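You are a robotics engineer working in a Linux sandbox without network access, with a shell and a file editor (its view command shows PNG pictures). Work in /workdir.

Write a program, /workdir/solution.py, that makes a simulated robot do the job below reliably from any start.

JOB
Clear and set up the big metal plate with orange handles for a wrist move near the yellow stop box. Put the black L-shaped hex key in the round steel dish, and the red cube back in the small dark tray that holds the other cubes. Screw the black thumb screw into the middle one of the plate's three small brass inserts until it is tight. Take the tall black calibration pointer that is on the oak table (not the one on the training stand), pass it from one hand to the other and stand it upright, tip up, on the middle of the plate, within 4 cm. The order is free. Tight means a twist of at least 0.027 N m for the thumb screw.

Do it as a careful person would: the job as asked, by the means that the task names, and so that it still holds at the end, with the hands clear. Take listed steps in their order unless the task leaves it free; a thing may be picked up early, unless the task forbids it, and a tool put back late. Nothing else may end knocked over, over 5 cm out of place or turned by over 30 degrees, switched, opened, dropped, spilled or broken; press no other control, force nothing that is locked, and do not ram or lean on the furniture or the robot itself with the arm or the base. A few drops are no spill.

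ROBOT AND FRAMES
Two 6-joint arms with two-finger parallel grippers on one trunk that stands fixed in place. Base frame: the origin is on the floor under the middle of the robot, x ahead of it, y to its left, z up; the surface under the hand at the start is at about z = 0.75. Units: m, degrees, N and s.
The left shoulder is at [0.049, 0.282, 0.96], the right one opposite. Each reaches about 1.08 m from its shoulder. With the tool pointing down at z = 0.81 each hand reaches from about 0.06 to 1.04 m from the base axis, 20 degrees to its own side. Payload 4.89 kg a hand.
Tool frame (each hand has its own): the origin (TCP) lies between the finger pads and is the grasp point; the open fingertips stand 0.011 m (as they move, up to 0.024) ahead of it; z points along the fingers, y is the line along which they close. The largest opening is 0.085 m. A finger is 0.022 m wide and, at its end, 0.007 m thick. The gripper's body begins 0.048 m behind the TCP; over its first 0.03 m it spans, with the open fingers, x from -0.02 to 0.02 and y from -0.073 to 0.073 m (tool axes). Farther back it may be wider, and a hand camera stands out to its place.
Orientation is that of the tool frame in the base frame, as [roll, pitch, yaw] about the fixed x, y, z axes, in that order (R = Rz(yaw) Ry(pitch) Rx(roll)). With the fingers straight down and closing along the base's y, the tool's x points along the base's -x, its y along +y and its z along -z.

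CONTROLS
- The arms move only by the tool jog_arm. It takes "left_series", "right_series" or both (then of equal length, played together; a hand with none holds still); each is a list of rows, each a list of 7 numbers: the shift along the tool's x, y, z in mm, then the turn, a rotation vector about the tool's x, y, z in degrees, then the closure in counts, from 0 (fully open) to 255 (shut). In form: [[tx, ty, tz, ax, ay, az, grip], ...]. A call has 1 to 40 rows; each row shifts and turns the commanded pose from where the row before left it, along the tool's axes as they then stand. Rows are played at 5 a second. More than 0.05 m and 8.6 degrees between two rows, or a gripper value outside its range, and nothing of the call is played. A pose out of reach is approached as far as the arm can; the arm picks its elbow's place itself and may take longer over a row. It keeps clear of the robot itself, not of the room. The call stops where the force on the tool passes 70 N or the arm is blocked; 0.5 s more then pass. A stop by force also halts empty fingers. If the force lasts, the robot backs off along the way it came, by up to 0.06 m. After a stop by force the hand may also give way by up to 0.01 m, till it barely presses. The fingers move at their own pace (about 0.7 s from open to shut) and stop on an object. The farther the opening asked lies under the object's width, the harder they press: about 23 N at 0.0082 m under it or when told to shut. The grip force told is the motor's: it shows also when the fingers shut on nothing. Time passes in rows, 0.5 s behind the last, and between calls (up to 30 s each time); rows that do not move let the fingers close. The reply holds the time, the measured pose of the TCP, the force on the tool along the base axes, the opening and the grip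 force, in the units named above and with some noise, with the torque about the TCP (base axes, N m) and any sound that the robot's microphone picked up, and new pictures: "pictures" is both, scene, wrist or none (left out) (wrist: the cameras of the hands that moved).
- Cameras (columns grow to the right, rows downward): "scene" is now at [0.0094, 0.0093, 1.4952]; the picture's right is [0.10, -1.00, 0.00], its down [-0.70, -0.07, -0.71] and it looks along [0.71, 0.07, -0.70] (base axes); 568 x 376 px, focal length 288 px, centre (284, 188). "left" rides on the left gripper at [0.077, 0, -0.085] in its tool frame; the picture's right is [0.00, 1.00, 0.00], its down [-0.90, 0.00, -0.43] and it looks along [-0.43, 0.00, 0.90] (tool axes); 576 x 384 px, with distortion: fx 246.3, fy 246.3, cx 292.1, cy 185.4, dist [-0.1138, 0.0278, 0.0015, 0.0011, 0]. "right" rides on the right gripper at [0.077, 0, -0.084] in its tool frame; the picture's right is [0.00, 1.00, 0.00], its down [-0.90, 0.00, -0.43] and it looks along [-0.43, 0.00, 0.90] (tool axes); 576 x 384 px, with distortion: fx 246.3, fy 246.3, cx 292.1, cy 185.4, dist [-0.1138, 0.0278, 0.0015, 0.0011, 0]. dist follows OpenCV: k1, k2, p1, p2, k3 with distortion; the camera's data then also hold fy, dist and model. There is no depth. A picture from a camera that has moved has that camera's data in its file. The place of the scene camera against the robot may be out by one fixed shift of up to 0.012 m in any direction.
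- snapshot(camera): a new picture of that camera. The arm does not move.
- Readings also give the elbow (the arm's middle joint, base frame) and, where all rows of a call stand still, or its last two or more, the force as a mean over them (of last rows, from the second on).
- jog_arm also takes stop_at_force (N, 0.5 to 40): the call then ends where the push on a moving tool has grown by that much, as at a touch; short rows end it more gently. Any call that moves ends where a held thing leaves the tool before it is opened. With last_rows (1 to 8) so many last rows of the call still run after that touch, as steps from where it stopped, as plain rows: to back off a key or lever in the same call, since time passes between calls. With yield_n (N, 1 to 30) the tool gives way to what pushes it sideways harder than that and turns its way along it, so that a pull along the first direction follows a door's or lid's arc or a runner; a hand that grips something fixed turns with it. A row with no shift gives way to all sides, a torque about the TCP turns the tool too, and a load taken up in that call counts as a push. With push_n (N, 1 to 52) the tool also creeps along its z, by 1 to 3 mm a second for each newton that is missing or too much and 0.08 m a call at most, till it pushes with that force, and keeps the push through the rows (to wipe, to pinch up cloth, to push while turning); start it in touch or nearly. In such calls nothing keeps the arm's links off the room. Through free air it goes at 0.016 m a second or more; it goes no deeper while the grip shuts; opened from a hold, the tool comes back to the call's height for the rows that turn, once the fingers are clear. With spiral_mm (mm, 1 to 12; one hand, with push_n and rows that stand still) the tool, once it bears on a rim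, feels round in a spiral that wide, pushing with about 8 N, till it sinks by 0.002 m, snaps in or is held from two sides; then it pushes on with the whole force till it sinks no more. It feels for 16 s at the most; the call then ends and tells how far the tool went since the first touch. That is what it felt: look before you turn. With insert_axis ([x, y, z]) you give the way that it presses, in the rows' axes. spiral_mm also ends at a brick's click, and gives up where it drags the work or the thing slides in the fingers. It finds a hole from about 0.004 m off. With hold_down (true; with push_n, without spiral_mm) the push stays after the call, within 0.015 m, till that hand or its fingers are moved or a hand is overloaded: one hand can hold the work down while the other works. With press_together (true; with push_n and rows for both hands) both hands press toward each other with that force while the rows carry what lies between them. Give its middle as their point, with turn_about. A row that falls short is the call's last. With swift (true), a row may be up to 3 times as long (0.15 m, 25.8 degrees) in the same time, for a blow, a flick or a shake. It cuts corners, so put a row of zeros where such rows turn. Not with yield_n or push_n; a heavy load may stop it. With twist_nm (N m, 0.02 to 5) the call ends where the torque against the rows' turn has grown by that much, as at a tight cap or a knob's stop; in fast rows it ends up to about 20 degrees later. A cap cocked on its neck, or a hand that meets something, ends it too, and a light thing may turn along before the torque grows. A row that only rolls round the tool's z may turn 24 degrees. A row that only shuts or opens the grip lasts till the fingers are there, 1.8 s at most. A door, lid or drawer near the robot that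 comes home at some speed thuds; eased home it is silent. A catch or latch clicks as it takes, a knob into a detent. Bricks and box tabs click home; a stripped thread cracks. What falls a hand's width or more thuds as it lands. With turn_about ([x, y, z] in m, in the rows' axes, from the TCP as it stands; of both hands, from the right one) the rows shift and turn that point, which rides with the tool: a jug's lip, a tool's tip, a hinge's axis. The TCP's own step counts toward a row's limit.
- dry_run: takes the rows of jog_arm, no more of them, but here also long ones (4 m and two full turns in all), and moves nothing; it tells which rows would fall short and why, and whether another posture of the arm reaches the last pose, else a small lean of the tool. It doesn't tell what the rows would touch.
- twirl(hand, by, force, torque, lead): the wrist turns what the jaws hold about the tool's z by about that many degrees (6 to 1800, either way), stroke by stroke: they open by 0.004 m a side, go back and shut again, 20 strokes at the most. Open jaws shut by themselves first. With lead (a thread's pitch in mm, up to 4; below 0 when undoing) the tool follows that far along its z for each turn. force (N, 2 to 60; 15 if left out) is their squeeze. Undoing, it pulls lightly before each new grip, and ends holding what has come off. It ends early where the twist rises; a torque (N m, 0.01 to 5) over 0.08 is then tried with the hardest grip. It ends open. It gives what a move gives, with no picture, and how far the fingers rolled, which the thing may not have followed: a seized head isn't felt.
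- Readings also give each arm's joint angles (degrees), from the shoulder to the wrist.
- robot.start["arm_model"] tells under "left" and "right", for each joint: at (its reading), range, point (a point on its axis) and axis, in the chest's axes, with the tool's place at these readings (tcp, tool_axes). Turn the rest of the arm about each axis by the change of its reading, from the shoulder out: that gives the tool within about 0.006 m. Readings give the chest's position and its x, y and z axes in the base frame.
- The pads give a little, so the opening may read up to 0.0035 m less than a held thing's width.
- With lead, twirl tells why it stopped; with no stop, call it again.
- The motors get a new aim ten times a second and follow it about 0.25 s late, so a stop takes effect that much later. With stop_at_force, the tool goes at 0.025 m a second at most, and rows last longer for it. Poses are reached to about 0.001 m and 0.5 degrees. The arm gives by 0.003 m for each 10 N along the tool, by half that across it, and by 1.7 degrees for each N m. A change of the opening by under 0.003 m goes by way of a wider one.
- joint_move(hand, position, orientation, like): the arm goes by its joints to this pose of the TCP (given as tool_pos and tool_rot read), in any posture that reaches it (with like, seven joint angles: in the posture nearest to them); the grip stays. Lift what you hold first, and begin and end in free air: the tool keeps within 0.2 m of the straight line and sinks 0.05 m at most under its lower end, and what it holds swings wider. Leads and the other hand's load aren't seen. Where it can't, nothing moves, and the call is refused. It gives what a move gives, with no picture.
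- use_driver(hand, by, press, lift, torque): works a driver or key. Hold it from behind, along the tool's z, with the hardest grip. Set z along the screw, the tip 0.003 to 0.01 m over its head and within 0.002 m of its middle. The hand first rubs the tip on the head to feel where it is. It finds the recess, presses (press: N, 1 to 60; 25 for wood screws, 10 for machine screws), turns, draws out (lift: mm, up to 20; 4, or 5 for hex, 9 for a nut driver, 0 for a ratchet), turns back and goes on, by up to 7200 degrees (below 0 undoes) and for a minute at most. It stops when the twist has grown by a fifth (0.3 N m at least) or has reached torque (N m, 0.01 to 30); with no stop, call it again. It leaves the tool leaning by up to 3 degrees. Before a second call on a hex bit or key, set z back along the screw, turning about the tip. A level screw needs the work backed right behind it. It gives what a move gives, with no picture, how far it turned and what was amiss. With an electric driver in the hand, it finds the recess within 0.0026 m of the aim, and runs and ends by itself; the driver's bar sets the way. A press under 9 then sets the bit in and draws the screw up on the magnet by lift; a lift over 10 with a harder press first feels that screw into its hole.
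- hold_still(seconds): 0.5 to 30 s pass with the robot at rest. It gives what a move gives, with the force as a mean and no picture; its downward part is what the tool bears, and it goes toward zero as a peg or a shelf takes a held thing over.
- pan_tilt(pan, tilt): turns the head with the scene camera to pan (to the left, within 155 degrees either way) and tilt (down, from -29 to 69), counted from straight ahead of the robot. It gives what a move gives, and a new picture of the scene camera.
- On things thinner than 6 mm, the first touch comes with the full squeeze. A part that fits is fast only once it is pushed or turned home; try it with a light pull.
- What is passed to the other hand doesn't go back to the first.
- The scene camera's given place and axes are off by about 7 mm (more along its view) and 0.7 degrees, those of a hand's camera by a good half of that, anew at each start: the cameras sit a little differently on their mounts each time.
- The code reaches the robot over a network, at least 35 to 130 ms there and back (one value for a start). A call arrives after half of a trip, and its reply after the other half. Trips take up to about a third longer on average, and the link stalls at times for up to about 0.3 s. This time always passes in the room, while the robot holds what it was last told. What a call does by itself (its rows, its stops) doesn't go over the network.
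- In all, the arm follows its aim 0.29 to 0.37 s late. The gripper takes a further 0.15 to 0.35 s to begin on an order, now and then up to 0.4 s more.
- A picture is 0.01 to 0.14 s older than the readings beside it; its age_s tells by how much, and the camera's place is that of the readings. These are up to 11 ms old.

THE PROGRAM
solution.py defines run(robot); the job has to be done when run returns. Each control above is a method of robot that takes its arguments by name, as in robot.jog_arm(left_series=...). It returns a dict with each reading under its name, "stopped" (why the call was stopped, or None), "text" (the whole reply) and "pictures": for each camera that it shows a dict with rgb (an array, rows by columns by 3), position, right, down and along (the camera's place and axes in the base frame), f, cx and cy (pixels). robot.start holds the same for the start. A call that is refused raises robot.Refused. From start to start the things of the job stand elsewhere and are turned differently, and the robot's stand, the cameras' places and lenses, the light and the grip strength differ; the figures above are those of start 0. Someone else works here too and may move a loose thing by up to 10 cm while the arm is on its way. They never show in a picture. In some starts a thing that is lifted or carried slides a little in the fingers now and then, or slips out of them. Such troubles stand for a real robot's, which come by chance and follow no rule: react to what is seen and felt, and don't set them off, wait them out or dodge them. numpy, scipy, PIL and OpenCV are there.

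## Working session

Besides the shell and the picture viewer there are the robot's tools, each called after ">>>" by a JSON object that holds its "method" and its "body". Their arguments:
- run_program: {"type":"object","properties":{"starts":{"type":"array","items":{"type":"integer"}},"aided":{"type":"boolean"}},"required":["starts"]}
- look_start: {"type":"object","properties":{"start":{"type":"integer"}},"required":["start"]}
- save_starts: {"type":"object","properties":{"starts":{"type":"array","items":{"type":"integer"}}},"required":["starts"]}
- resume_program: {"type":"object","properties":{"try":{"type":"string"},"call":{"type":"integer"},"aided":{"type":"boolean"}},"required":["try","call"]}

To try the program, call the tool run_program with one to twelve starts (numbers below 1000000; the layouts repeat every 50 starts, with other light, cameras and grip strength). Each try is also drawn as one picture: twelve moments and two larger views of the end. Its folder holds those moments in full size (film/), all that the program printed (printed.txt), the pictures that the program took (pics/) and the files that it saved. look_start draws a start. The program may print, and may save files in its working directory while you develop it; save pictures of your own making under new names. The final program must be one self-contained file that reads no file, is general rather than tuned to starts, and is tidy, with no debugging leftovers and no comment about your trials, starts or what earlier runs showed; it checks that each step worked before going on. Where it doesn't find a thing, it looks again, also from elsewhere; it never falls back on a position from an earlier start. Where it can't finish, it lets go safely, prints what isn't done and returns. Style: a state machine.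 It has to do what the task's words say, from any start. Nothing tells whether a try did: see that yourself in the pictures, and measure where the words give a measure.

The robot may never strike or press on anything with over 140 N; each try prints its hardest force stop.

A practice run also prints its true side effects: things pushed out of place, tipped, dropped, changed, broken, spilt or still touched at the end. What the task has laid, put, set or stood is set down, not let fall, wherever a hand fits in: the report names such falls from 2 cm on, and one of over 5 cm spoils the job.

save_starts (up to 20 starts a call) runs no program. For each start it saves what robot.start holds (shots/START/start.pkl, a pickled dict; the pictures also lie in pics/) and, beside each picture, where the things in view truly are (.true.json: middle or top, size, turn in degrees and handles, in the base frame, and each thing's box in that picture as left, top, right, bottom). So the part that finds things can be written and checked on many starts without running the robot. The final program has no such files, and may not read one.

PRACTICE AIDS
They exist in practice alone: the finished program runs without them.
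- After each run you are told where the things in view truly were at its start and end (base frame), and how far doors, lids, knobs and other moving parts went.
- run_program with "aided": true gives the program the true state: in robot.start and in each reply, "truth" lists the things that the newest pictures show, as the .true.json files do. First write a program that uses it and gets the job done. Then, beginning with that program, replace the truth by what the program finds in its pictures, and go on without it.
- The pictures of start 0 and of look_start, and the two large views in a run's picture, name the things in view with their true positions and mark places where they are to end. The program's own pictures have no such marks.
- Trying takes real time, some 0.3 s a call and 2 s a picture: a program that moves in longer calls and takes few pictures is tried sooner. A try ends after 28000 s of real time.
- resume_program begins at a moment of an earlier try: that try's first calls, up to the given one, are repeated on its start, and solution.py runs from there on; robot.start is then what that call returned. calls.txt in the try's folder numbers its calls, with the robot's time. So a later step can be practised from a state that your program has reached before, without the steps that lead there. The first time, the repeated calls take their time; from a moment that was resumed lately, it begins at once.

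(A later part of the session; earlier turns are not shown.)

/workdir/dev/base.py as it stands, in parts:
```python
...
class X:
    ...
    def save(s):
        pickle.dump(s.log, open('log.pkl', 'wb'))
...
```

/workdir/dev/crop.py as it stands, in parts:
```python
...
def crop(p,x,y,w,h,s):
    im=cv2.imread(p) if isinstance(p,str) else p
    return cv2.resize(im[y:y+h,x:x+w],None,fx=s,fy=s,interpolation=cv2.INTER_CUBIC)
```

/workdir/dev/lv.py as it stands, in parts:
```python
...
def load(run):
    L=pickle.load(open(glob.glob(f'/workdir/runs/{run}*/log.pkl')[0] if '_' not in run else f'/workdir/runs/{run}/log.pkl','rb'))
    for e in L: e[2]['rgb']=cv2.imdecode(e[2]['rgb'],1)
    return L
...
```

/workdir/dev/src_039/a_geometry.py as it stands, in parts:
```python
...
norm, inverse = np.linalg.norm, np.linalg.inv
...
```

>>> {"method": "run_program", "body": {"starts": [40,41,42,43,44,45,46,47,48,49]}}

```text
start 40: the program ran to its end; ended at 868 s after 330 calls; force stops 0; side effects: none; picture: runs/040_start40/film.png
truly, at the start (base frame, m): hex key middle [0.82, -0.18, 0.784], turned -90.0 degrees; parts dish top [0.428, -0.293, 0.764], turned -90.0 degrees; red practice cube middle [0.8, -0.01, 0.797], turned -90.0 degrees; cube tray top [0.512, 0.185, 0.752], turned -90.0 degrees; calibration pointer middle [0.257, -0.225, 0.818], turned 5.0 degrees; fixture plate middle [0.857, -0.01, 0.785], turned -90.0 degrees; yellow box stop release knob middle [0.685, 0.197, 0.874], turned to -0.0 degrees (shut 0.0, open 40.0); yellow stop box middle [0.685, 0.204, 0.823], turned -90.0 degrees; black practice cube middle [0.531, 0.185, 0.768], turned -89.0 degrees; yellow practice cube middle [0.531, 0.223, 0.768], turned -91.0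 degrees; blue practice cube middle [0.493, 0.185, 0.768], turned -90.0 degrees; green practice cube middle [0.493, 0.147, 0.768], turned -88.0 degrees; cube tray middle [0.512, 0.185, 0.758], turned -90.0 degrees; thumb screw middle [0.4, 0.02, 0.764], turned -90.0 degrees; steel parts dish middle [0.428, -0.293, 0.771], turned -90.0 degrees
truly, at the end (base frame, m): hex key middle [0.428, -0.294, 0.766], turned -115.0 degrees; parts dish top [0.428, -0.293, 0.764], turned -90.0 degrees; red practice cube middle [0.495, 0.225, 0.768], turned -89.0 degrees; cube tray top [0.512, 0.185, 0.752], turned -90.0 degrees; calibration pointer middle [0.855, -0.01, 0.85], turned -140.0 degrees; fixture plate middle [0.857, -0.01, 0.785], turned -90.0 degrees; steel parts dish middle [0.428, -0.293, 0.771], turned -90.0 degrees; turntable power switch middle [0.302, -0.85, 0.823], turned to 0.0 degrees (shut 0.0, open 60.0)
truly, parts that move: yellow box stop release knob turns from 0 (shut) to 40 (open) degrees: -0 at the start, -0 to -0 on the way, -0 at the end; yellow box stop button slides from 0 (shut) to 5 (open) mm: -0 at the start, -0 to -0 on the way, -0 at the end; mouse wheel turns from 0 (shut) to 360 (open) degrees: -0 at the start, -0 to -0 on the way, -0 at the end; turntable power switch turns from 0 (shut) to 60 (open) degrees: 0 at the start, 0 to 0 on the way, 0 at the end
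PLACE: the hex key slipped out of the right hand
PLACE: the red cube slipped out of the right hand
PLACE: the pointer slipped out of the left hand
All done.

start 41: the program ran to its end; ended at 733 s after 269 calls; force stops 0; side effects: none; picture: runs/040_start41/film.png
truly, at the start (base frame, m): hex key middle [0.87, -0.08, 0.784], turned -90.0 degrees; parts dish top [0.447, -0.336, 0.764], turned 92.0 degrees; red practice cube middle [0.85, 0.09, 0.797], turned -90.0 degrees; cube tray top [0.562, 0.285, 0.752], turned -90.0 degrees; calibration pointer middle [0.335, -0.145, 0.818], turned -154.0 degrees; fixture plate middle [0.907, 0.09, 0.785], turned -90.0 degrees; yellow box stop release knob middle [0.735, 0.297, 0.874], turned to -0.0 degrees (shut 0.0, open 40.0); green practice cube middle [0.543, 0.247, 0.768], turned -88.0 degrees; blue practice cube middle [0.543, 0.285, 0.768], turned -90.0 degrees; black practice cube middle [0.581, 0.285, 0.768], turned -89.0 degrees; thumb screw middle [0.45, 0.12, 0.764], turned -90.0 degrees; yellow practice cube middle [0.581, 0.323, 0.768], turned -91.0 degrees; cube tray middle [0.562, 0.285, 0.758], turned -90.0 degrees; yellow stop box middle [0.735, 0.304, 0.823], turned -90.0 degrees; steel parts dish middle [0.447, -0.336, 0.771], turned 92.0 degrees
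truly, at the end (base frame, m): hex key middle [0.445, -0.337, 0.766], turned -100.0 degrees; parts dish top [0.447, -0.336, 0.764], turned 92.0 degrees; red practice cube middle [0.579, 0.245, 0.768], turned -90.0 degrees; cube tray top [0.562, 0.285, 0.752], turned -90.0 degrees; middle threaded brass insert middle [0.729, 0.027, 0.778], turned -90.0 degrees; calibration pointer middle [0.908, 0.09, 0.85], turned 79.0 degrees; fixture plate middle [0.907, 0.09, 0.785], turned -90.0 degrees; turntable power switch middle [0.352, -0.75, 0.823], turned to 0.0 degrees (shut 0.0, open 60.0); steel parts dish middle [0.447, -0.336, 0.771], turned 92.0 degrees; turntable mode switch middle [0.352, -0.805, 0.823], turned to 0.0 degrees (shut 0.0, open 60.0); yellow practice cube middle [0.581, 0.323, 0.768], turned -91.0 degrees; blue practice cube middle [0.543, 0.285, 0.768], turned -90.0 degrees; turntable speed switch middle [0.352, -0.86, 0.823], turned to 0.0 degrees (shut 0.0, open 60.0)
truly, parts that move: yellow box stop release knob turns from 0 (shut) to 40 (open) degrees: -0 at the start, -0 to -0 on the way, -0 at the end; turntable power switch turns from 0 (shut) to 60 (open) degrees: 0 at the start, 0 to 0 on the way, 0 at the end; yellow box stop button slides from 0 (shut) to 5 (open) mm: -0 at the start, -0 to -0 on the way, -0 at the end; turntable mode switch turns from 0 (shut) to 60 (open) degrees: 0 at the start, 0 to 0 on the way, 0 at the end; turntable speed switch turns from 0 (shut) to 60 (open) degrees: 0 at the start, 0 to 0 on the way, 0 at the end
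All done.

start 42: the program ran to its end; ended at 948 s after 375 calls; force stops 0; side effects: none; picture: runs/040_start42/film.png
truly, at the start (base frame, m): hex key middle [0.87, -0.13, 0.784], turned -90.0 degrees; parts dish top [0.53, -0.475, 0.764], turned -3.0 degrees; red practice cube middle [0.85, 0.04, 0.797], turned -90.0 degrees; cube tray top [0.562, 0.235, 0.752], turned -90.0 degrees; calibration pointer middle [0.348, -0.026, 0.818], turned -3.0 degrees; fixture plate middle [0.907, 0.04, 0.785], turned -90.0 degrees; yellow box stop release knob middle [0.735, 0.247, 0.874], turned to -0.0 degrees (shut 0.0, open 40.0); green practice cube middle [0.543, 0.197, 0.768], turned -88.0 degrees; blue practice cube middle [0.543, 0.235, 0.768], turned -90.0 degrees; black practice cube middle [0.581, 0.235, 0.768], turned -89.0 degrees; yellow practice cube middle [0.581, 0.273, 0.768], turned -91.0 degrees; cube tray middle [0.562, 0.235, 0.758], turned -90.0 degrees; yellow stop box middle [0.735, 0.254, 0.823], turned -90.0 degrees; thumb screw middle [0.45, 0.07, 0.764], turned -90.0 degrees; steel parts dish middle [0.53, -0.475, 0.771], turned -3.0 degrees
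truly, at the end (base frame, m): hex key middle [0.527, -0.476, 0.766], turned -115.0 degrees; parts dish top [0.53, -0.475, 0.764], turned -3.0 degrees; red practice cube middle [0.582, 0.198, 0.768], turned 139.0 degrees; cube tray top [0.562, 0.235, 0.752], turned -90.0 degrees; calibration pointer middle [0.909, 0.039, 0.85], turned -67.0 degrees; fixture plate middle [0.907, 0.04, 0.785], turned -90.0 degrees; steel parts dish middle [0.53, -0.475, 0.771], turned -3.0 degrees; turntable power switch middle [0.352, -0.8, 0.823], turned to 0.0 degrees (shut 0.0, open 60.0); turntable mode switch middle [0.352, -0.855, 0.823], turned to 0.0 degrees (shut 0.0, open 60.0)
truly, parts that move: yellow box stop release knob turns from 0 (shut) to 40 (open) degrees: -0 at the start, -0 to -0 on the way, -0 at the end; yellow box stop button slides from 0 (shut) to 5 (open) mm: -0 at the start, -0 to -0 on the way, -0 at the end; turntable disc turns from 0 (shut) to 360 (open) degrees: 0 at the start, 0 to 0 on the way, 0 at the end; laptop lid turns from 0 (shut) to 113 (open) degrees: 113.1 at the start, 113.1 to 113.1 on the way, 113.1 at the end; turntable power switch turns from 0 (shut) to 60 (open) degrees: 0 at the start, 0 to 0 on the way, 0 at the end; turntable mode switch turns from 0 (shut) to 60 (open) degrees: 0 at the start, 0 to 0 on the way, 0 at the end; laptop space key slides from 0 (shut) to 1 (open) mm: -0 at the start, -0 to -0 on the way, -0 at the end; mouse wheel turns from 0 (shut) to 360 (open) degrees: -0 at the start, -0 to -0 on the way, -0 at the end
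PICK: the red cube slipped out of the left hand
PICK: the red cube is no longer where it was
SEAT: the thumb screw slipped out of the left hand
All done.

start 43: the program ran to its end; ended at 797 s after 294 calls; force stops 0; side effects: none; picture: runs/040_start43/film.png
truly, at the start (base frame, m): hex key middle [0.87, -0.08, 0.784], turned -90.0 degrees; parts dish top [0.463, -0.219, 0.764], turned 89.0 degrees; red practice cube middle [0.85, 0.09, 0.797], turned -90.0 degrees; cube tray top [0.562, 0.285, 0.752], turned -90.0 degrees; calibration pointer middle [0.47, 0.197, 0.818], turned -78.0 degrees; fixture plate middle [0.907, 0.09, 0.785], turned -90.0 degrees; yellow box stop release knob middle [0.735, 0.297, 0.874], turned to -0.0 degrees (shut 0.0, open 40.0); blue practice cube middle [0.543, 0.285, 0.768], turned -90.0 degrees; black practice cube middle [0.581, 0.285, 0.768], turned -89.0 degrees; yellow practice cube middle [0.581, 0.323, 0.768], turned -91.0 degrees; green practice cube middle [0.543, 0.247, 0.768], turned -88.0 degrees; yellow stop box middle [0.735, 0.304, 0.823], turned -90.0 degrees; cube tray middle [0.562, 0.285, 0.758], turned -90.0 degrees; steel parts dish middle [0.463, -0.219, 0.771], turned 89.0 degrees; thumb screw middle [0.45, 0.12, 0.764], turned -90.0 degrees
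truly, at the end (base frame, m): hex key middle [0.469, -0.222, 0.766], turned -117.0 degrees; parts dish top [0.463, -0.219, 0.764], turned 89.0 degrees; red practice cube middle [0.544, 0.324, 0.768], turned -89.0 degrees; cube tray top [0.562, 0.285, 0.752], turned -90.0 degrees; calibration pointer middle [0.907, 0.087, 0.85], turned 20.0 degrees; fixture plate middle [0.907, 0.09, 0.785], turned -90.0 degrees; turntable power switch middle [0.352, -0.75, 0.823], turned to 0.0 degrees (shut 0.0, open 60.0); turntable mode switch middle [0.352, -0.805, 0.823], turned to 0.0 degrees (shut 0.0, open 60.0); yellow practice cube middle [0.581, 0.323, 0.768], turned -91.0 degrees; blue practice cube middle [0.543, 0.281, 0.768], turned -91.0 degrees; turntable speed switch middle [0.352, -0.86, 0.823], turned to 0.0 degrees (shut 0.0, open 60.0)
truly, parts that move: yellow box stop release knob turns from 0 (shut) to 40 (open) degrees: -0 at the start, -0 to -0 on the way, -0 at the end; yellow box stop button slides from 0 (shut) to 5 (open) mm: -0 at the start, -0 to -0 on the way, -0 at the end; laptop lid turns from 0 (shut) to 113 (open) degrees: 113.1 at the start, 113.1 to 113.1 on the way, 113.1 at the end; laptop space key slides from 0 (shut) to 1 (open) mm: -0 at the start, -0 to -0 on the way, -0 at the end; mouse wheel turns from 0 (shut) to 360 (open) degrees: -0 at the start, -0 to -0 on the way, -0 at the end; laptop enter key slides from 0 (shut) to 1 (open) mm: -0 at the start, -0 to -0 on the way, -0 at the end; laptop power key slides from 0 (shut) to 1 (open) mm: -0 at the start, -0 to -0 on the way, -0 at the end; turntable power switch turns from 0 (shut) to 60 (open) degrees: 0 at the start, 0 to 0 on the way, 0 at the end
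PLACE: the hex key slipped out of the right hand
All done.

start 44: the program ran to its end; ended at 949 s after 376 calls; force stops 0; side effects: hex key was let fall 5 cm into its place; picture: runs/040_start44/film.png
truly, at the start (base frame, m): hex key middle [0.87, -0.18, 0.784], turned -90.0 degrees; parts dish top [0.505, -0.476, 0.764], turned 120.0 degrees; red practice cube middle [0.85, -0.01, 0.797], turned -90.0 degrees; cube tray top [0.562, 0.185, 0.752], turned -90.0 degrees; middle threaded brass insert middle [0.729, -0.073, 0.778], turned -90.0 degrees; calibration pointer middle [0.377, -0.207, 0.818], turned -42.0 degrees; fixture plate middle [0.907, -0.01, 0.785], turned -90.0 degrees; yellow box stop release knob middle [0.735, 0.197, 0.874], turned to -0.0 degrees (shut 0.0, open 40.0); yellow stop box middle [0.735, 0.204, 0.823], turned -90.0 degrees; yellow practice cube middle [0.581, 0.223, 0.768], turned -91.0 degrees; black practice cube middle [0.581, 0.185, 0.768], turned -89.0 degrees; blue practice cube middle [0.543, 0.185, 0.768], turned -90.0 degrees; green practice cube middle [0.543, 0.147, 0.768], turned -88.0 degrees; cube tray middle [0.562, 0.185, 0.758], turned -90.0 degrees; steel parts dish middle [0.505, -0.476, 0.771], turned 120.0 degrees; thumb screw middle [0.45, 0.02, 0.764], turned -90.0 degrees
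truly, at the end (base frame, m): hex key middle [0.503, -0.474, 0.766], turned -176.0 degrees; parts dish top [0.505, -0.476, 0.764], turned 120.0 degrees; red practice cube middle [0.58, 0.146, 0.768], turned -91.0 degrees; cube tray top [0.562, 0.185, 0.752], turned -90.0 degrees; calibration pointer middle [0.908, -0.011, 0.85], turned 79.0 degrees; fixture plate middle [0.907, -0.01, 0.785], turned -90.0 degrees; steel parts dish middle [0.505, -0.476, 0.771], turned 120.0 degrees; turntable power switch middle [0.352, -0.85, 0.823], turned to 0.0 degrees (shut 0.0, open 60.0)
truly, parts that move: yellow box stop release knob turns from 0 (shut) to 40 (open) degrees: -0 at the start, -0 to -0 on the way, -0 at the end; yellow box stop button slides from 0 (shut) to 5 (open) mm: -0 at the start, -0 to -0 on the way, -0 at the end; mouse wheel turns from 0 (shut) to 360 (open) degrees: -0 at the start, -0 to -0 on the way, -0 at the end; turntable mode switch turns from 0 (shut) to 60 (open) degrees: 0 at the start, 0 to 0 on the way, 0 at the end; laptop enter key slides from 0 (shut) to 1 (open) mm: -0 at the start, -0 to -0 on the way, -0 at the end; laptop lid turns from 0 (shut) to 113 (open) degrees: 113.1 at the start, 113.1 to 113.1 on the way, 113.1 at the end; turntable power switch turns from 0 (shut) to 60 (open) degrees: 0 at the start, 0 to 0 on the way, 0 at the end
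PICK: the hex key is no longer where it was
PLACE: the hex key slipped out of the right hand
PLACE: the hex key slipped out of the right hand
PLACE: the hex key slipped out of the right hand
All done.

start 45: the program ran to its end; ended at 763 s after 273 calls; force stops 0; side effects: none; picture: runs/040_start45/film.png
truly, at the start (base frame, m): hex key middle [0.82, -0.13, 0.784], turned -90.0 degrees; parts dish top [0.354, -0.402, 0.764], turned -37.0 degrees; red practice cube middle [0.8, 0.04, 0.797], turned -90.0 degrees; cube tray top [0.512, 0.235, 0.752], turned -90.0 degrees; calibration pointer middle [0.467, -0.223, 0.818], turned 147.0 degrees; fixture plate middle [0.857, 0.04, 0.785], turned -90.0 degrees; yellow box stop release knob middle [0.685, 0.247, 0.874], turned to -0.0 degrees (shut 0.0, open 40.0); yellow stop box middle [0.685, 0.254, 0.823], turned -90.0 degrees; green practice cube middle [0.493, 0.197, 0.768], turned -88.0 degrees; black practice cube middle [0.531, 0.235, 0.768], turned -89.0 degrees; blue practice cube middle [0.493, 0.235, 0.768], turned -90.0 degrees; yellow practice cube middle [0.531, 0.273, 0.768], turned -91.0 degrees; cube tray middle [0.512, 0.235, 0.758], turned -90.0 degrees; thumb screw middle [0.4, 0.07, 0.764], turned -90.0 degrees; memory stick middle [0.841, -0.565, 0.76], turned -155.0 degrees; steel parts dish middle [0.354, -0.402, 0.771], turned -37.0 degrees
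truly, at the end (base frame, m): hex key middle [0.355, -0.4, 0.766], turned 126.0 degrees; parts dish top [0.354, -0.402, 0.764], turned -37.0 degrees; red practice cube middle [0.529, 0.195, 0.768], turned -91.0 degrees; cube tray top [0.512, 0.235, 0.752], turned -90.0 degrees; middle threaded brass insert middle [0.679, -0.023, 0.778], turned -90.0 degrees; calibration pointer middle [0.856, 0.038, 0.85], turned -20.0 degrees; fixture plate middle [0.857, 0.04, 0.785], turned -90.0 degrees; steel parts dish middle [0.354, -0.402, 0.771], turned -37.0 degrees; turntable power switch middle [0.302, -0.8, 0.823], turned to 0.0 degrees (shut 0.0, open 60.0); yellow practice cube middle [0.531, 0.273, 0.768], turned -91.0 degrees; turntable mode switch middle [0.302, -0.855, 0.823], turned to 0.0 degrees (shut 0.0, open 60.0); blue practice cube middle [0.493, 0.235, 0.768], turned -90.0 degrees
truly, parts that move: yellow box stop release knob turns from 0 (shut) to 40 (open) degrees: -0 at the start, -0 to -0 on the way, -0 at the end; yellow box stop button slides from 0 (shut) to 5 (open) mm: -0 at the start, -0 to -0 on the way, -0 at the end; turntable power switch turns from 0 (shut) to 60 (open) degrees: 0 at the start, 0 to 0 on the way, 0 at the end; turntable mode switch turns from 0 (shut) to 60 (open) degrees: 0 at the start, 0 to 0 on the way, 0 at the end
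All done.

start 46: the program ran to its end; ended at 742 s after 251 calls; force stops 0; side effects: none; picture: runs/040_start46/film.png
truly, at the start (base frame, m): hex key middle [0.92, -0.18, 0.784], turned -90.0 degrees; parts dish top [0.454, -0.469, 0.764], turned 25.0 degrees; red practice cube middle [0.9, -0.01, 0.797], turned -90.0 degrees; cube tray top [0.612, 0.185, 0.752], turned -90.0 degrees; calibration pointer middle [0.451, -0.14, 0.818], turned -141.0 degrees; fixture plate middle [0.957, -0.01, 0.785], turned -90.0 degrees; steel parts dish middle [0.454, -0.469, 0.771], turned 25.0 degrees; yellow box stop release knob middle [0.785, 0.196, 0.874], turned to -0.0 degrees (shut 0.0, open 40.0); yellow box stop button middle [0.785, 0.196, 0.862], slid to -0.0 (shut 0.0, open 0.005); green practice cube middle [0.593, 0.147, 0.768], turned -88.0 degrees; blue practice cube middle [0.593, 0.185, 0.768], turned -90.0 degrees; thumb screw middle [0.5, 0.02, 0.764], turned -90.0 degrees; black practice cube middle [0.631, 0.185, 0.768], turned -89.0 degrees; yellow practice cube middle [0.631, 0.223, 0.768], turned -91.0 degrees; cube tray middle [0.612, 0.185, 0.758], turned -90.0 degrees; yellow stop box middle [0.785, 0.204, 0.823], turned -90.0 degrees
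truly, at the end (base frame, m): hex key middle [0.453, -0.47, 0.766], turned -80.0 degrees; parts dish top [0.454, -0.469, 0.764], turned 25.0 degrees; red practice cube middle [0.63, 0.146, 0.768], turned -91.0 degrees; cube tray top [0.612, 0.185, 0.752], turned -90.0 degrees; calibration pointer middle [0.96, -0.01, 0.85], turned 119.0 degrees; fixture plate middle [0.957, -0.01, 0.785], turned -90.0 degrees; steel parts dish middle [0.454, -0.469, 0.771], turned 25.0 degrees; turntable power switch middle [0.402, -0.85, 0.823], turned to 0.0 degrees (shut 0.0, open 60.0)
truly, parts that move: yellow box stop release knob turns from 0 (shut) to 40 (open) degrees: -0 at the start, -0 to -0 on the way, -0 at the end; yellow box stop button slides from 0 (shut) to 5 (open) mm: -0 at the start, -0 to -0 on the way, -0 at the end; turntable power switch turns from 0 (shut) to 60 (open) degrees: 0 at the start, 0 to 0 on the way, 0 at the end; mouse wheel turns from 0 (shut) to 360 (open) degrees: -0 at the start, -0 to -0 on the way, -0 at the end
All done.

start 47: the program ran to its end; ended at 907 s after 365 calls; force stops 0; side effects: none; picture: runs/040_start47/film.png
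truly, at the start (base frame, m): hex key middle [0.87, -0.13, 0.784], turned -90.0 degrees; parts dish top [0.541, -0.367, 0.764], turned -140.0 degrees; red practice cube middle [0.85, 0.04, 0.797], turned -90.0 degrees; cube tray top [0.562, 0.235, 0.752], turned -90.0 degrees; calibration pointer middle [0.338, -0.205, 0.818], turned 76.0 degrees; fixture plate middle [0.907, 0.04, 0.785], turned -90.0 degrees; yellow box stop release knob middle [0.735, 0.247, 0.874], turned to -0.0 degrees (shut 0.0, open 40.0); yellow stop box middle [0.735, 0.254, 0.823], turned -90.0 degrees; black practice cube middle [0.581, 0.235, 0.768], turned -89.0 degrees; blue practice cube middle [0.543, 0.235, 0.768], turned -90.0 degrees; yellow practice cube middle [0.581, 0.273, 0.768], turned -91.0 degrees; green practice cube middle [0.543, 0.197, 0.768], turned -88.0 degrees; cube tray middle [0.562, 0.235, 0.758], turned -90.0 degrees; steel parts dish middle [0.541, -0.367, 0.771], turned -140.0 degrees; thumb screw middle [0.45, 0.07, 0.764], turned -90.0 degrees
truly, at the end (base frame, m): hex key middle [0.542, -0.366, 0.766], turned 124.0 degrees; parts dish top [0.541, -0.367, 0.764], turned -140.0 degrees; red practice cube middle [0.58, 0.195, 0.768], turned -91.0 degrees; cube tray top [0.562, 0.235, 0.752], turned -90.0 degrees; calibration pointer middle [0.907, 0.038, 0.85], turned -150.0 degrees; fixture plate middle [0.907, 0.04, 0.785], turned -90.0 degrees; turntable power switch middle [0.352, -0.8, 0.823], turned to 0.0 degrees (shut 0.0, open 60.0); steel parts dish middle [0.541, -0.367, 0.771], turned -140.0 degrees; turntable mode switch middle [0.352, -0.855, 0.823], turned to 0.0 degrees (shut 0.0, open 60.0)
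truly, parts that move: yellow box stop release knob turns from 0 (shut) to 40 (open) degrees: -0 at the start, -0 to -0 on the way, -0 at the end; turntable power switch turns from 0 (shut) to 60 (open) degrees: 0 at the start, 0 to 0 on the way, 0 at the end; turntable mode switch turns from 0 (shut) to 60 (open) degrees: 0 at the start, 0 to 0 on the way, 0 at the end; yellow box stop button slides from 0 (shut) to 5 (open) mm: -0 at the start, -0 to -0 on the way, -0 at the end; mouse wheel turns from 0 (shut) to 360 (open) degrees: -0 at the start, -0 to -0 on the way, -0 at the end
PLACE: the hex key slipped out of the right hand
PLACE: the hex key slipped out of the right hand
PICK: the hex key slipped out of the right hand
All done.

start 48: the program ran to its end; ended at 769 s after 298 calls; force stops 0; side effects: none; picture: runs/040_start48/film.png
truly, at the start (base frame, m): hex key middle [0.87, -0.13, 0.784], turned -90.0 degrees; parts dish top [0.423, -0.348, 0.764], turned 12.0 degrees; red practice cube middle [0.85, 0.04, 0.797], turned -90.0 degrees; cube tray top [0.562, 0.235, 0.752], turned -90.0 degrees; calibration pointer middle [0.405, 0.175, 0.818], turned 87.0 degrees; fixture plate middle [0.907, 0.04, 0.785], turned -90.0 degrees; yellow box stop release knob middle [0.735, 0.247, 0.874], turned to -0.0 degrees (shut 0.0, open 40.0); green practice cube middle [0.543, 0.197, 0.768], turned -88.0 degrees; blue practice cube middle [0.543, 0.235, 0.768], turned -90.0 degrees; black practice cube middle [0.581, 0.235, 0.768], turned -89.0 degrees; yellow practice cube middle [0.581, 0.273, 0.768], turned -91.0 degrees; cube tray middle [0.562, 0.235, 0.758], turned -90.0 degrees; yellow stop box middle [0.735, 0.254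, 0.823], turned -90.0 degrees; thumb screw middle [0.45, 0.07, 0.764], turned -90.0 degrees; steel parts dish middle [0.423, -0.348, 0.771], turned 12.0 degrees
truly, at the end (base frame, m): hex key middle [0.42, -0.349, 0.766], turned -121.0 degrees; parts dish top [0.423, -0.348, 0.764], turned 12.0 degrees; red practice cube middle [0.544, 0.275, 0.768], turned -90.0 degrees; cube tray top [0.562, 0.235, 0.752], turned -90.0 degrees; middle threaded brass insert middle [0.729, -0.023, 0.778], turned -90.0 degrees; calibration pointer middle [0.908, 0.04, 0.85], turned 110.0 degrees; fixture plate middle [0.907, 0.04, 0.785], turned -90.0 degrees; steel parts dish middle [0.423, -0.348, 0.771], turned 12.0 degrees; turntable power switch middle [0.352, -0.8, 0.823], turned to 0.0 degrees (shut 0.0, open 60.0); turntable mode switch middle [0.352, -0.855, 0.823], turned to 0.0 degrees (shut 0.0, open 60.0)
truly, parts that move: yellow box stop release knob turns from 0 (shut) to 40 (open) degrees: -0 at the start, -0 to -0 on the way, -0 at the end; yellow box stop button slides from 0 (shut) to 5 (open) mm: -0 at the start, -0 to -0 on the way, -0 at the end; turntable power switch turns from 0 (shut) to 60 (open) degrees: 0 at the start, 0 to 0 on the way, 0 at the end; mouse wheel turns from 0 (shut) to 360 (open) degrees: -0 at the start, -0 to -0 on the way, -0 at the end; turntable mode switch turns from 0 (shut) to 60 (open) degrees: 0 at the start, 0 to 0 on the way, 0 at the end
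PLACE: the hex key slipped out of the right hand
All done.

start 49: the program ran to its end; ended at 822 s after 301 calls; force stops 0; side effects: none; picture: runs/040_start49/film.png
truly, at the start (base frame, m): hex key middle [0.87, -0.08, 0.784], turned -90.0 degrees; parts dish top [0.523, -0.099, 0.764], turned -15.0 degrees; red practice cube middle [0.85, 0.09, 0.797], turned -90.0 degrees; cube tray top [0.562, 0.285, 0.752], turned -90.0 degrees; calibration pointer middle [0.32, -0.036, 0.818], turned 72.0 degrees; fixture plate middle [0.907, 0.09, 0.785], turned -90.0 degrees; steel parts dish middle [0.523, -0.099, 0.771], turned -15.0 degrees; yellow box stop release knob middle [0.735, 0.297, 0.874], turned to -0.0 degrees (shut 0.0, open 40.0); blue practice cube middle [0.543, 0.285, 0.768], turned -90.0 degrees; green practice cube middle [0.543, 0.247, 0.768], turned -88.0 degrees; black practice cube middle [0.581, 0.285, 0.768], turned -89.0 degrees; yellow practice cube middle [0.581, 0.323, 0.768], turned -91.0 degrees; cube tray middle [0.562, 0.285, 0.758], turned -90.0 degrees; thumb screw middle [0.45, 0.12, 0.764], turned -90.0 degrees; yellow stop box middle [0.735, 0.304, 0.823], turned -90.0 degrees
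truly, at the end (base frame, m): hex key middle [0.519, -0.099, 0.766], turned -116.0 degrees; parts dish top [0.523, -0.099, 0.764], turned -15.0 degrees; red practice cube middle [0.579, 0.245, 0.768], turned -90.0 degrees; cube tray top [0.562, 0.285, 0.752], turned -90.0 degrees; calibration pointer middle [0.906, 0.091, 0.85], turned -30.0 degrees; fixture plate middle [0.907, 0.09, 0.785], turned -90.0 degrees; turntable power switch middle [0.352, -0.75, 0.823], turned to 0.0 degrees (shut 0.0, open 60.0); turntable mode switch middle [0.352, -0.805, 0.823], turned to 0.0 degrees (shut 0.0, open 60.0); yellow practice cube middle [0.581, 0.323, 0.768], turned -91.0 degrees; blue practice cube middle [0.543, 0.285, 0.768], turned -90.0 degrees; turntable speed switch middle [0.352, -0.86, 0.823], turned to 0.0 degrees (shut 0.0, open 60.0)
truly, parts that move: yellow box stop release knob turns from 0 (shut) to 40 (open) degrees: -0 at the start, -0 to -0 on the way, -0 at the end; turntable power switch turns from 0 (shut) to 60 (open) degrees: 0 at the start, 0 to 0 on the way, 0 at the end; turntable mode switch turns from 0 (shut) to 60 (open) degrees: 0 at the start, 0 to 0 on the way, 0 at the end; turntable speed switch turns from 0 (shut) to 60 (open) degrees: 0 at the start, 0 to 0 on the way, 0 at the end; yellow box stop button slides from 0 (shut) to 5 (open) mm: -0 at the start, -0 to -0 on the way, -0 at the end; mouse wheel turns from 0 (shut) to 360 (open) degrees: -0 at the start, -0 to -0 on the way, -0 at the end
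PLACE: the pointer slipped out of the left hand
All done.
```

```bash
cd /workdir; ls runs/040_start44/pics | grep png | sed -n '24,75p' | tr '\n' ' '; grep -n hold_still runs/040_start44/calls.txt; python3 - <<'E'
import glob,json,subprocess
fs=sorted(glob.glob('/workdir/runs/040_start44/pics/*.png'))[26:62]
from PIL import Image, ImageDraw
M=Image.new('RGB',(6*288,6*192))
for k,f in enumerate(fs):
    im=Image.open(f).convert('RGB').resize((288,192),Image.LANCZOS); ImageDraw.Draw(im).text((4,4),f.split('/')[-1][:-4],fill=(255,0,0)); M.paste(im,(k%6*288,k//6*192))
M.save('/workdir/dev/m.png')
E
```

```text
061_right.png 064_right.png 066_right.png 069_right.png 072_right.png 076_right.png 080_right.png 083_right.png 085_right.png 087_right.png 091_right.png 093_right.png 108_right.png 110_right.png 113_right.png 115_right.png 118_right.png 121_right.png 132_right.png 141_right.png 143_right.png 146_right.png 148_right.png 150_right.png 154_right.png 156_right.png 171_right.png 174_right.png 176_right.png 178_right.png 181_right.png 183_right.png 188_right.png 191_right.png 202_right.png 207_right.png 216_right.png 218_right.png 220_right.png 222_right.png 224_right.png 226_right.png 230_right.png 232_right.png 244_right.png 250_right.png 253_right.png 256_right.png 258_right.png 269_right.png 295_left.png 297_left.png 80:80 189.6 s hold_still
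108:108 239.0 s hold_still
136:136 286.2 s hold_still
```

View /workdir/dev/m.png

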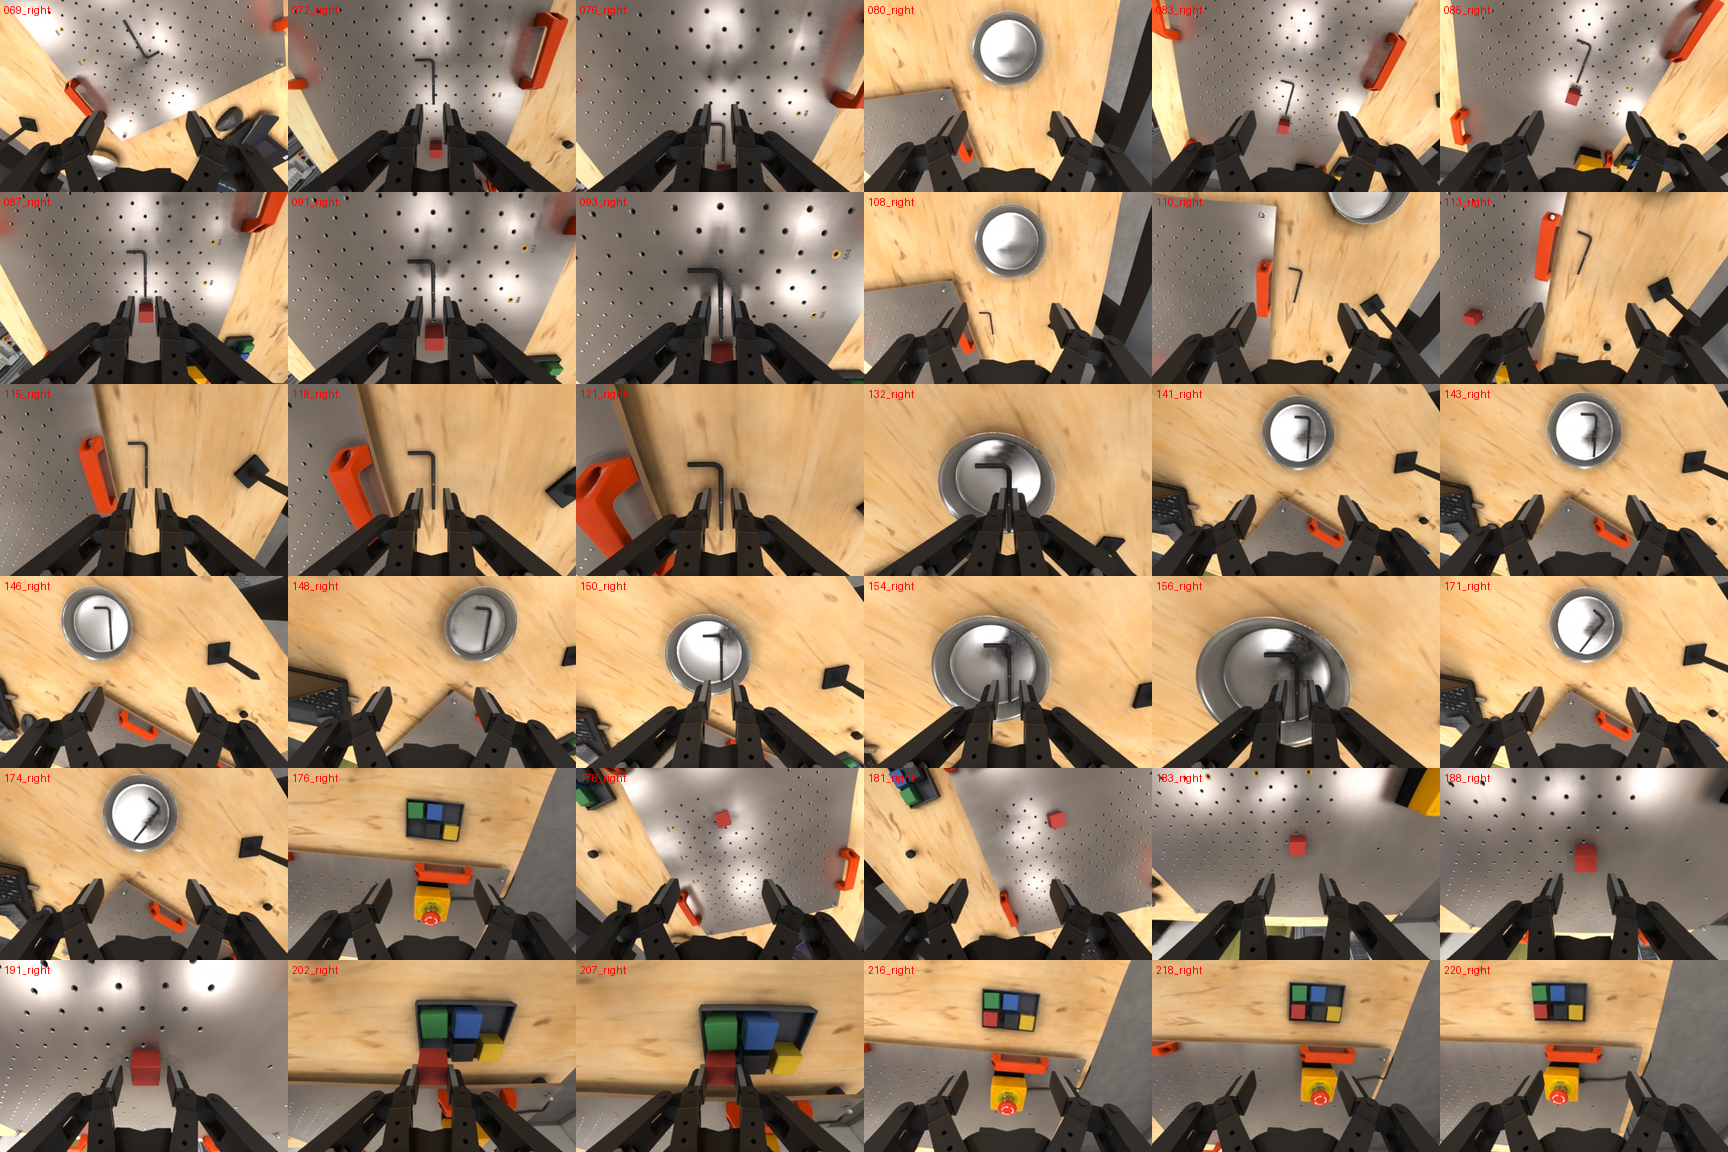

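```bash
cd /workdir; tail -45 runs/040_start44/calls.txt | awk '{printf "%s:%s:%s ", $1,$2,$4}'; echo; sed -n 120,137p runs/040_start44/calls.txt | awk '{printf "%s:%s:%s ", $1,$2,$4}'; python3 - <<'E'
import glob,json,subprocess
fs=sorted(glob.glob('/workdir/runs/040_start44/pics/*.png'))[-12:]
from PIL import Image, ImageDraw
M=Image.new('RGB',(4*345,3*230))
for k,f in enumerate(fs):
    im=Image.open(f).convert('RGB').resize((345,230),Image.LANCZOS); ImageDraw.Draw(im).text((4,4),f.split('/')[-1][:-4],fill=(255,0,0)); M.paste(im,(k%4*345,k//4*230))
M.save('/workdir/dev/m.png')
E
```

```text
332:871.0:jog_arm 333:872.2:jog_arm 334:873.3:jog_arm 335:874.3:jog_arm 336:877.5:jog_arm 337:878.5:jog_arm 338:880.2:jog_arm 339:881.3:jog_arm 340:883.1:jog_arm 341:884.3:jog_arm 342:885.2:jog_arm 343:886.4:jog_arm 344:888.0:jog_arm 345:889.6:jog_arm 346:890.8:jog_arm 347:894.4:jog_arm 348:895.6:jog_arm 349:896.5:jog_arm 350:897.7:jog_arm 351:900.5:jog_arm 352:901.5:jog_arm 353:902.7:jog_arm 354:905.5:jog_arm 355:906.9:jog_arm 356:908.2:jog_arm 357:909.8:jog_arm 358:911.6:jog_arm 359:912.6:jog_arm 360:914.3:jog_arm 361:915.2:jog_arm 362:920.3:jog_arm 363:921.3:jog_arm 364:923.2:jog_arm 365:924.2:jog_arm 366:926.3:jog_arm 367:927.3:jog_arm 368:929.8:jog_arm 369:930.7:jog_arm 370:935.4:jog_arm 371:936.4:jog_arm 372:940.7:jog_arm 373:941.7:jog_arm 374:943.4:jog_arm 375:944.4:jog_arm 376:949.0:jog_arm 
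120:260.0:jog_arm 121:261.2:jog_arm 122:262.1:jog_arm 123:265.4:jog_arm 124:266.3:jog_arm 125:268.1:jog_arm 126:269.4:jog_arm 127:270.9:jog_arm 128:273.0:jog_arm 129:274.4:jog_arm 130:275.6:jog_arm 131:277.1:jog_arm 132:278.7:jog_arm 133:279.9:jog_arm 134:282.1:jog_arm 135:283.6:jog_arm 136:286.2:hold_still 137:288.2:jog_arm 
```

View /workdir/dev/m.png

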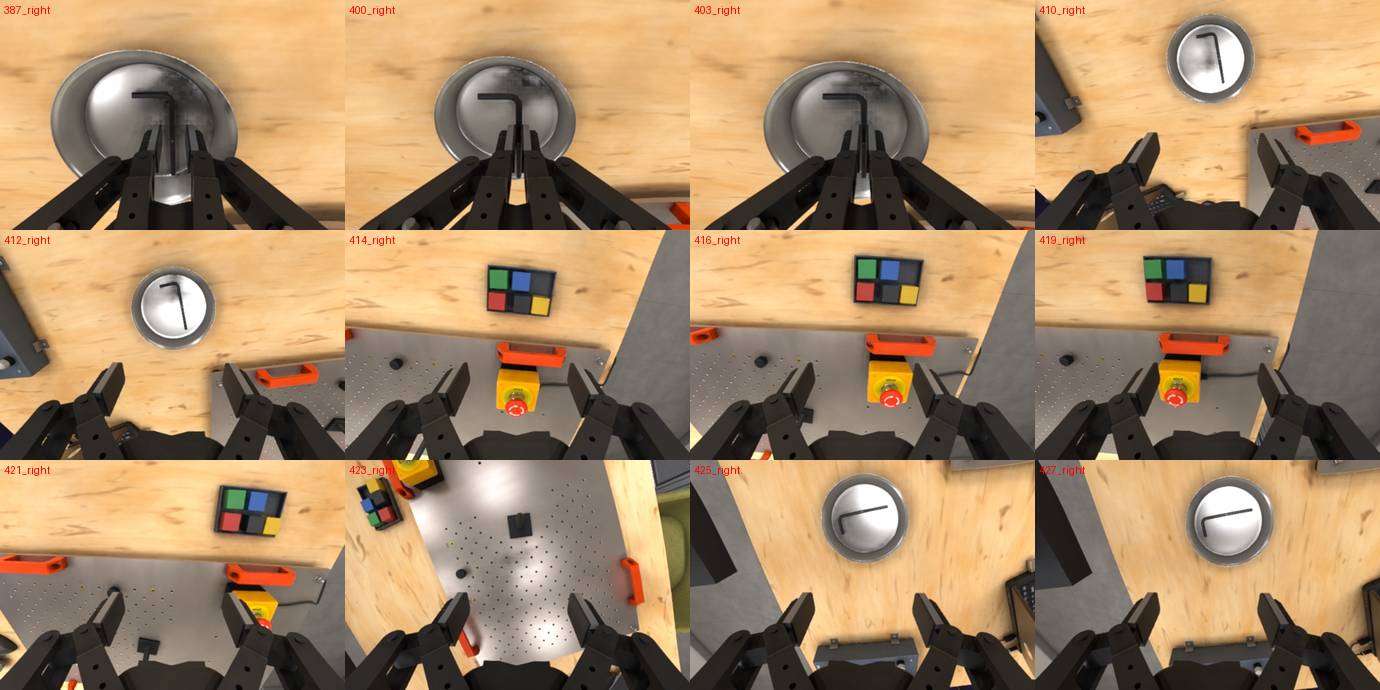

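```bash
cd /workdir; python3 - <<'E'
import json, numpy as np
for n in ('093','121','132','154','156','387','400','403'):
    c=json.load(open(f'runs/040_start44/pics/{n}_right.json'))
    r,d,a=(np.array(c[k]) for k in ('right','down','along'))
    x=-0.9*d-0.43*a; x/=np.linalg.norm(x); z=np.cross(x,r)
    tcp=np.array(c['position'])-0.077*x+0.084*z
    print(n,tcp.round(4),'z axis',z.round(3),'yaw',np.degrees(np.arctan2(x[1],x[0])).round(1))
E
sed -n 98,109p runs/040_start44/calls.txt | awk '{printf "%s:%s:%s ", $1,$2,$4}'; grep -h -A12 "STATE PLACE hex key" runs/036_start28/log.txt | tail -13 | cut -c1-140;  grep -B8 "lower ->" runs/036_start28/log.txt | cut -c1-140
```

```text
093 [ 0.8518 -0.0993  0.8126] z axis [-0.002 -0.001 -1.   ] yaw -90.7
121 [ 0.5964 -0.2468  0.7787] z axis [-0.001  0.007 -1.   ] yaw -95.3
132 [ 0.4865 -0.4769  0.8324] z axis [ 0.001  0.    -1.   ] yaw -119.9
154 [ 0.4908 -0.4581  0.8332] z axis [-0.002  0.001 -1.   ] yaw -144.1
156 [ 0.4912 -0.4581  0.7939] z axis [-0.002  0.002 -1.   ] yaw -143.6
387 [ 0.5047 -0.4519  0.7922] z axis [-0.001  0.001 -1.   ] yaw 179.8
400 [ 0.4974 -0.4609  0.8317] z axis [ 0.     0.001 -1.   ] yaw 179.8
403 [ 0.4951 -0.4606  0.8058] z axis [ 0.     0.002 -1.   ] yaw -176.1
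98:218.4:jog_arm 99:220.0:jog_arm 100:221.2:jog_arm 101:223.5:jog_arm 102:230.3:jog_arm 103:231.2:jog_arm 104:232.4:jog_arm 105:233.6:jog_arm 106:234.8:jog_arm 107:236.4:jog_arm 108:239.0:hold_still 109:240.2:jog_arm   395.8 STATE PLACE hex key
  397.8     jog_arm r 6  [  0.5174  -0.3084   0.8319 -59.7     -0.    ] w 0.0061 F [-0.9, 0.2, -0.1]   
  404.4     jog_arm r 29 {'stop_at_force': 4} [  0.3779  -0.3074   0.8315 -59.8     -0.    ] w 0.0061 F [0.3, 1.1, -1.2]   
  404.4   run_in -> True
  405.4     jog_arm r 1  [  0.3779  -0.3074   0.8315 -59.8     -0.    ] w 0.0061 F [0.4, 0.1, -0.8]  pic#33 
  405.4   track dish OK 0.99 true None pic#33 cpu 0.0
  406.6     jog_arm r 2  [  0.3777  -0.3084   0.8315 -60.7995  -0.1   ] w 0.0061 F [-0.2, 0.3, -0.4]   
  407.8     jog_arm r 2  [  0.378   -0.3093   0.8324 -60.7995  -0.1   ] w 0.0061 F [0.0, -0.4, 0.3]   
  410.5     jog_arm r 10 {'stop_at_force': 3} [  0.3788  -0.3094   0.8064 -60.7995  -0.1   ] w 0.0061 F [-0.1, -0.2, 0.2]   
  411.5     jog_arm r 1  [  0.3788  -0.3094   0.8064 -60.7995  -0.1   ] w 0.0061 F [-0.3, 0.1, -1.1]  pic#34 
  411.5   track dish OK 0.99 true None pic#34 cpu 0.0
  412.7     jog_arm r 2  [  0.3786  -0.3102   0.8068 -61.2995  -0.1   ] w 0.0061 F [-0.3, 1.1, -1.0]   
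  413.9     jog_arm r 2  [  0.3777  -0.3093   0.8065 -61.2995  -0.1   ] w 0.0061 F [-0.4, 0.6, -0.4]   
  406.6     jog_arm r 2  [  0.3777  -0.3084   0.8315 -60.7995  -0.1   ] w 0.0061 F [-0.2, 0.3, -0.4]   
  407.8     jog_arm r 2  [  0.378   -0.3093   0.8324 -60.7995  -0.1   ] w 0.0061 F [0.0, -0.4, 0.3]   
  410.5     jog_arm r 10 {'stop_at_force': 3} [  0.3788  -0.3094   0.8064 -60.7995  -0.1   ] w 0.0061 F [-0.1, -0.2, 0.2]   
  411.5     jog_arm r 1  [  0.3788  -0.3094   0.8064 -60.7995  -0.1   ] w 0.0061 F [-0.3, 0.1, -1.1]  pic#34 
  411.5   track dish OK 0.99 true None pic#34 cpu 0.0
  412.7     jog_arm r 2  [  0.3786  -0.3102   0.8068 -61.2995  -0.1   ] w 0.0061 F [-0.3, 1.1, -1.0]   
  413.9     jog_arm r 2  [  0.3777  -0.3093   0.8065 -61.2995  -0.1   ] w 0.0061 F [-0.4, 0.6, -0.4]   
  416.7     jog_arm r 23 {'stop_at_force': 3} [  0.3773  -0.3084   0.788  -61.2995  -0.1   ] w 0.0061 F [-0.1, 0.2, 0.0] STOP stopped in row
  416.7   lower -> -0.00033086470088983244
```

```bash
cd /workdir; python3 dev/screws.py 040 "{40:(.857,-.01),41:(.907,.09),42:(.907,.04),43:(.907,.09),44:(.907,-.01),45:(.857,.04),46:(.957,-.01),47:(.907,.04),48:(.907,.04),49:(.907,.09)}" | cut -c1-70; python3 - <<'E'
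from PIL import Image, ImageDraw
import glob
S=Image.open('/workdir/dev/m.png')
M=Image.new('RGB',(5*320,2*245+2*200))
for k,n in enumerate(range(40,50)):
    f=sorted(glob.glob(f'/workdir/runs/040_start{n}/film/*.png'))[-1]; im=Image.open(f).convert('RGB'); w,h=im.size
    im=im.crop((int(.2*w),int(.15*h),int(.8*w),int(.85*h))).resize((320,245),Image.LANCZOS); ImageDraw.Draw(im).text((4,4),str(n),fill=(255,0,0)); M.paste(im,(k%5*320,k//5*445))
    M.paste(S.crop((k%5*320,k//5*480,k%5*320+320,k//5*480+200)),(k%5*320,k//5*445+245))
M.save('/workdir/dev/m2.png')
E
cmp solution.py runs/040_start49/solution.py && echo "solution.py is the file that was tried"
```

```text
40 3 twirls, last 306 818.0 s twirl | end 330 867.9 s jog_arm 3
41 4 twirls, last 244 687.0 s twirl | end 269 733.5 s jog_arm 5
42 3 twirls, last 345 891.7 s twirl | end 375 948.3 s jog_arm 4
43 4 twirls, last 265 740.1 s twirl | end 294 797.0 s jog_arm 5
44 3 twirls, last 312 834.0 s twirl | end 376 949.0 s jog_arm 3
45 4 twirls, last 243 705.7 s twirl | end 273 763.2 s jog_arm 5
46 3 twirls, last 223 683.5 s twirl | end 251 741.6 s jog_arm 2
47 4 twirls, last 336 853.4 s twirl | end 365 906.8 s jog_arm 5
48 4 twirls, last 268 712.4 s twirl | end 298 769.3 s jog_arm 5
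49 4 twirls, last 269 763.4 s twirl | end 301 821.7 s jog_arm 4
solution.py is the file that was tried
```

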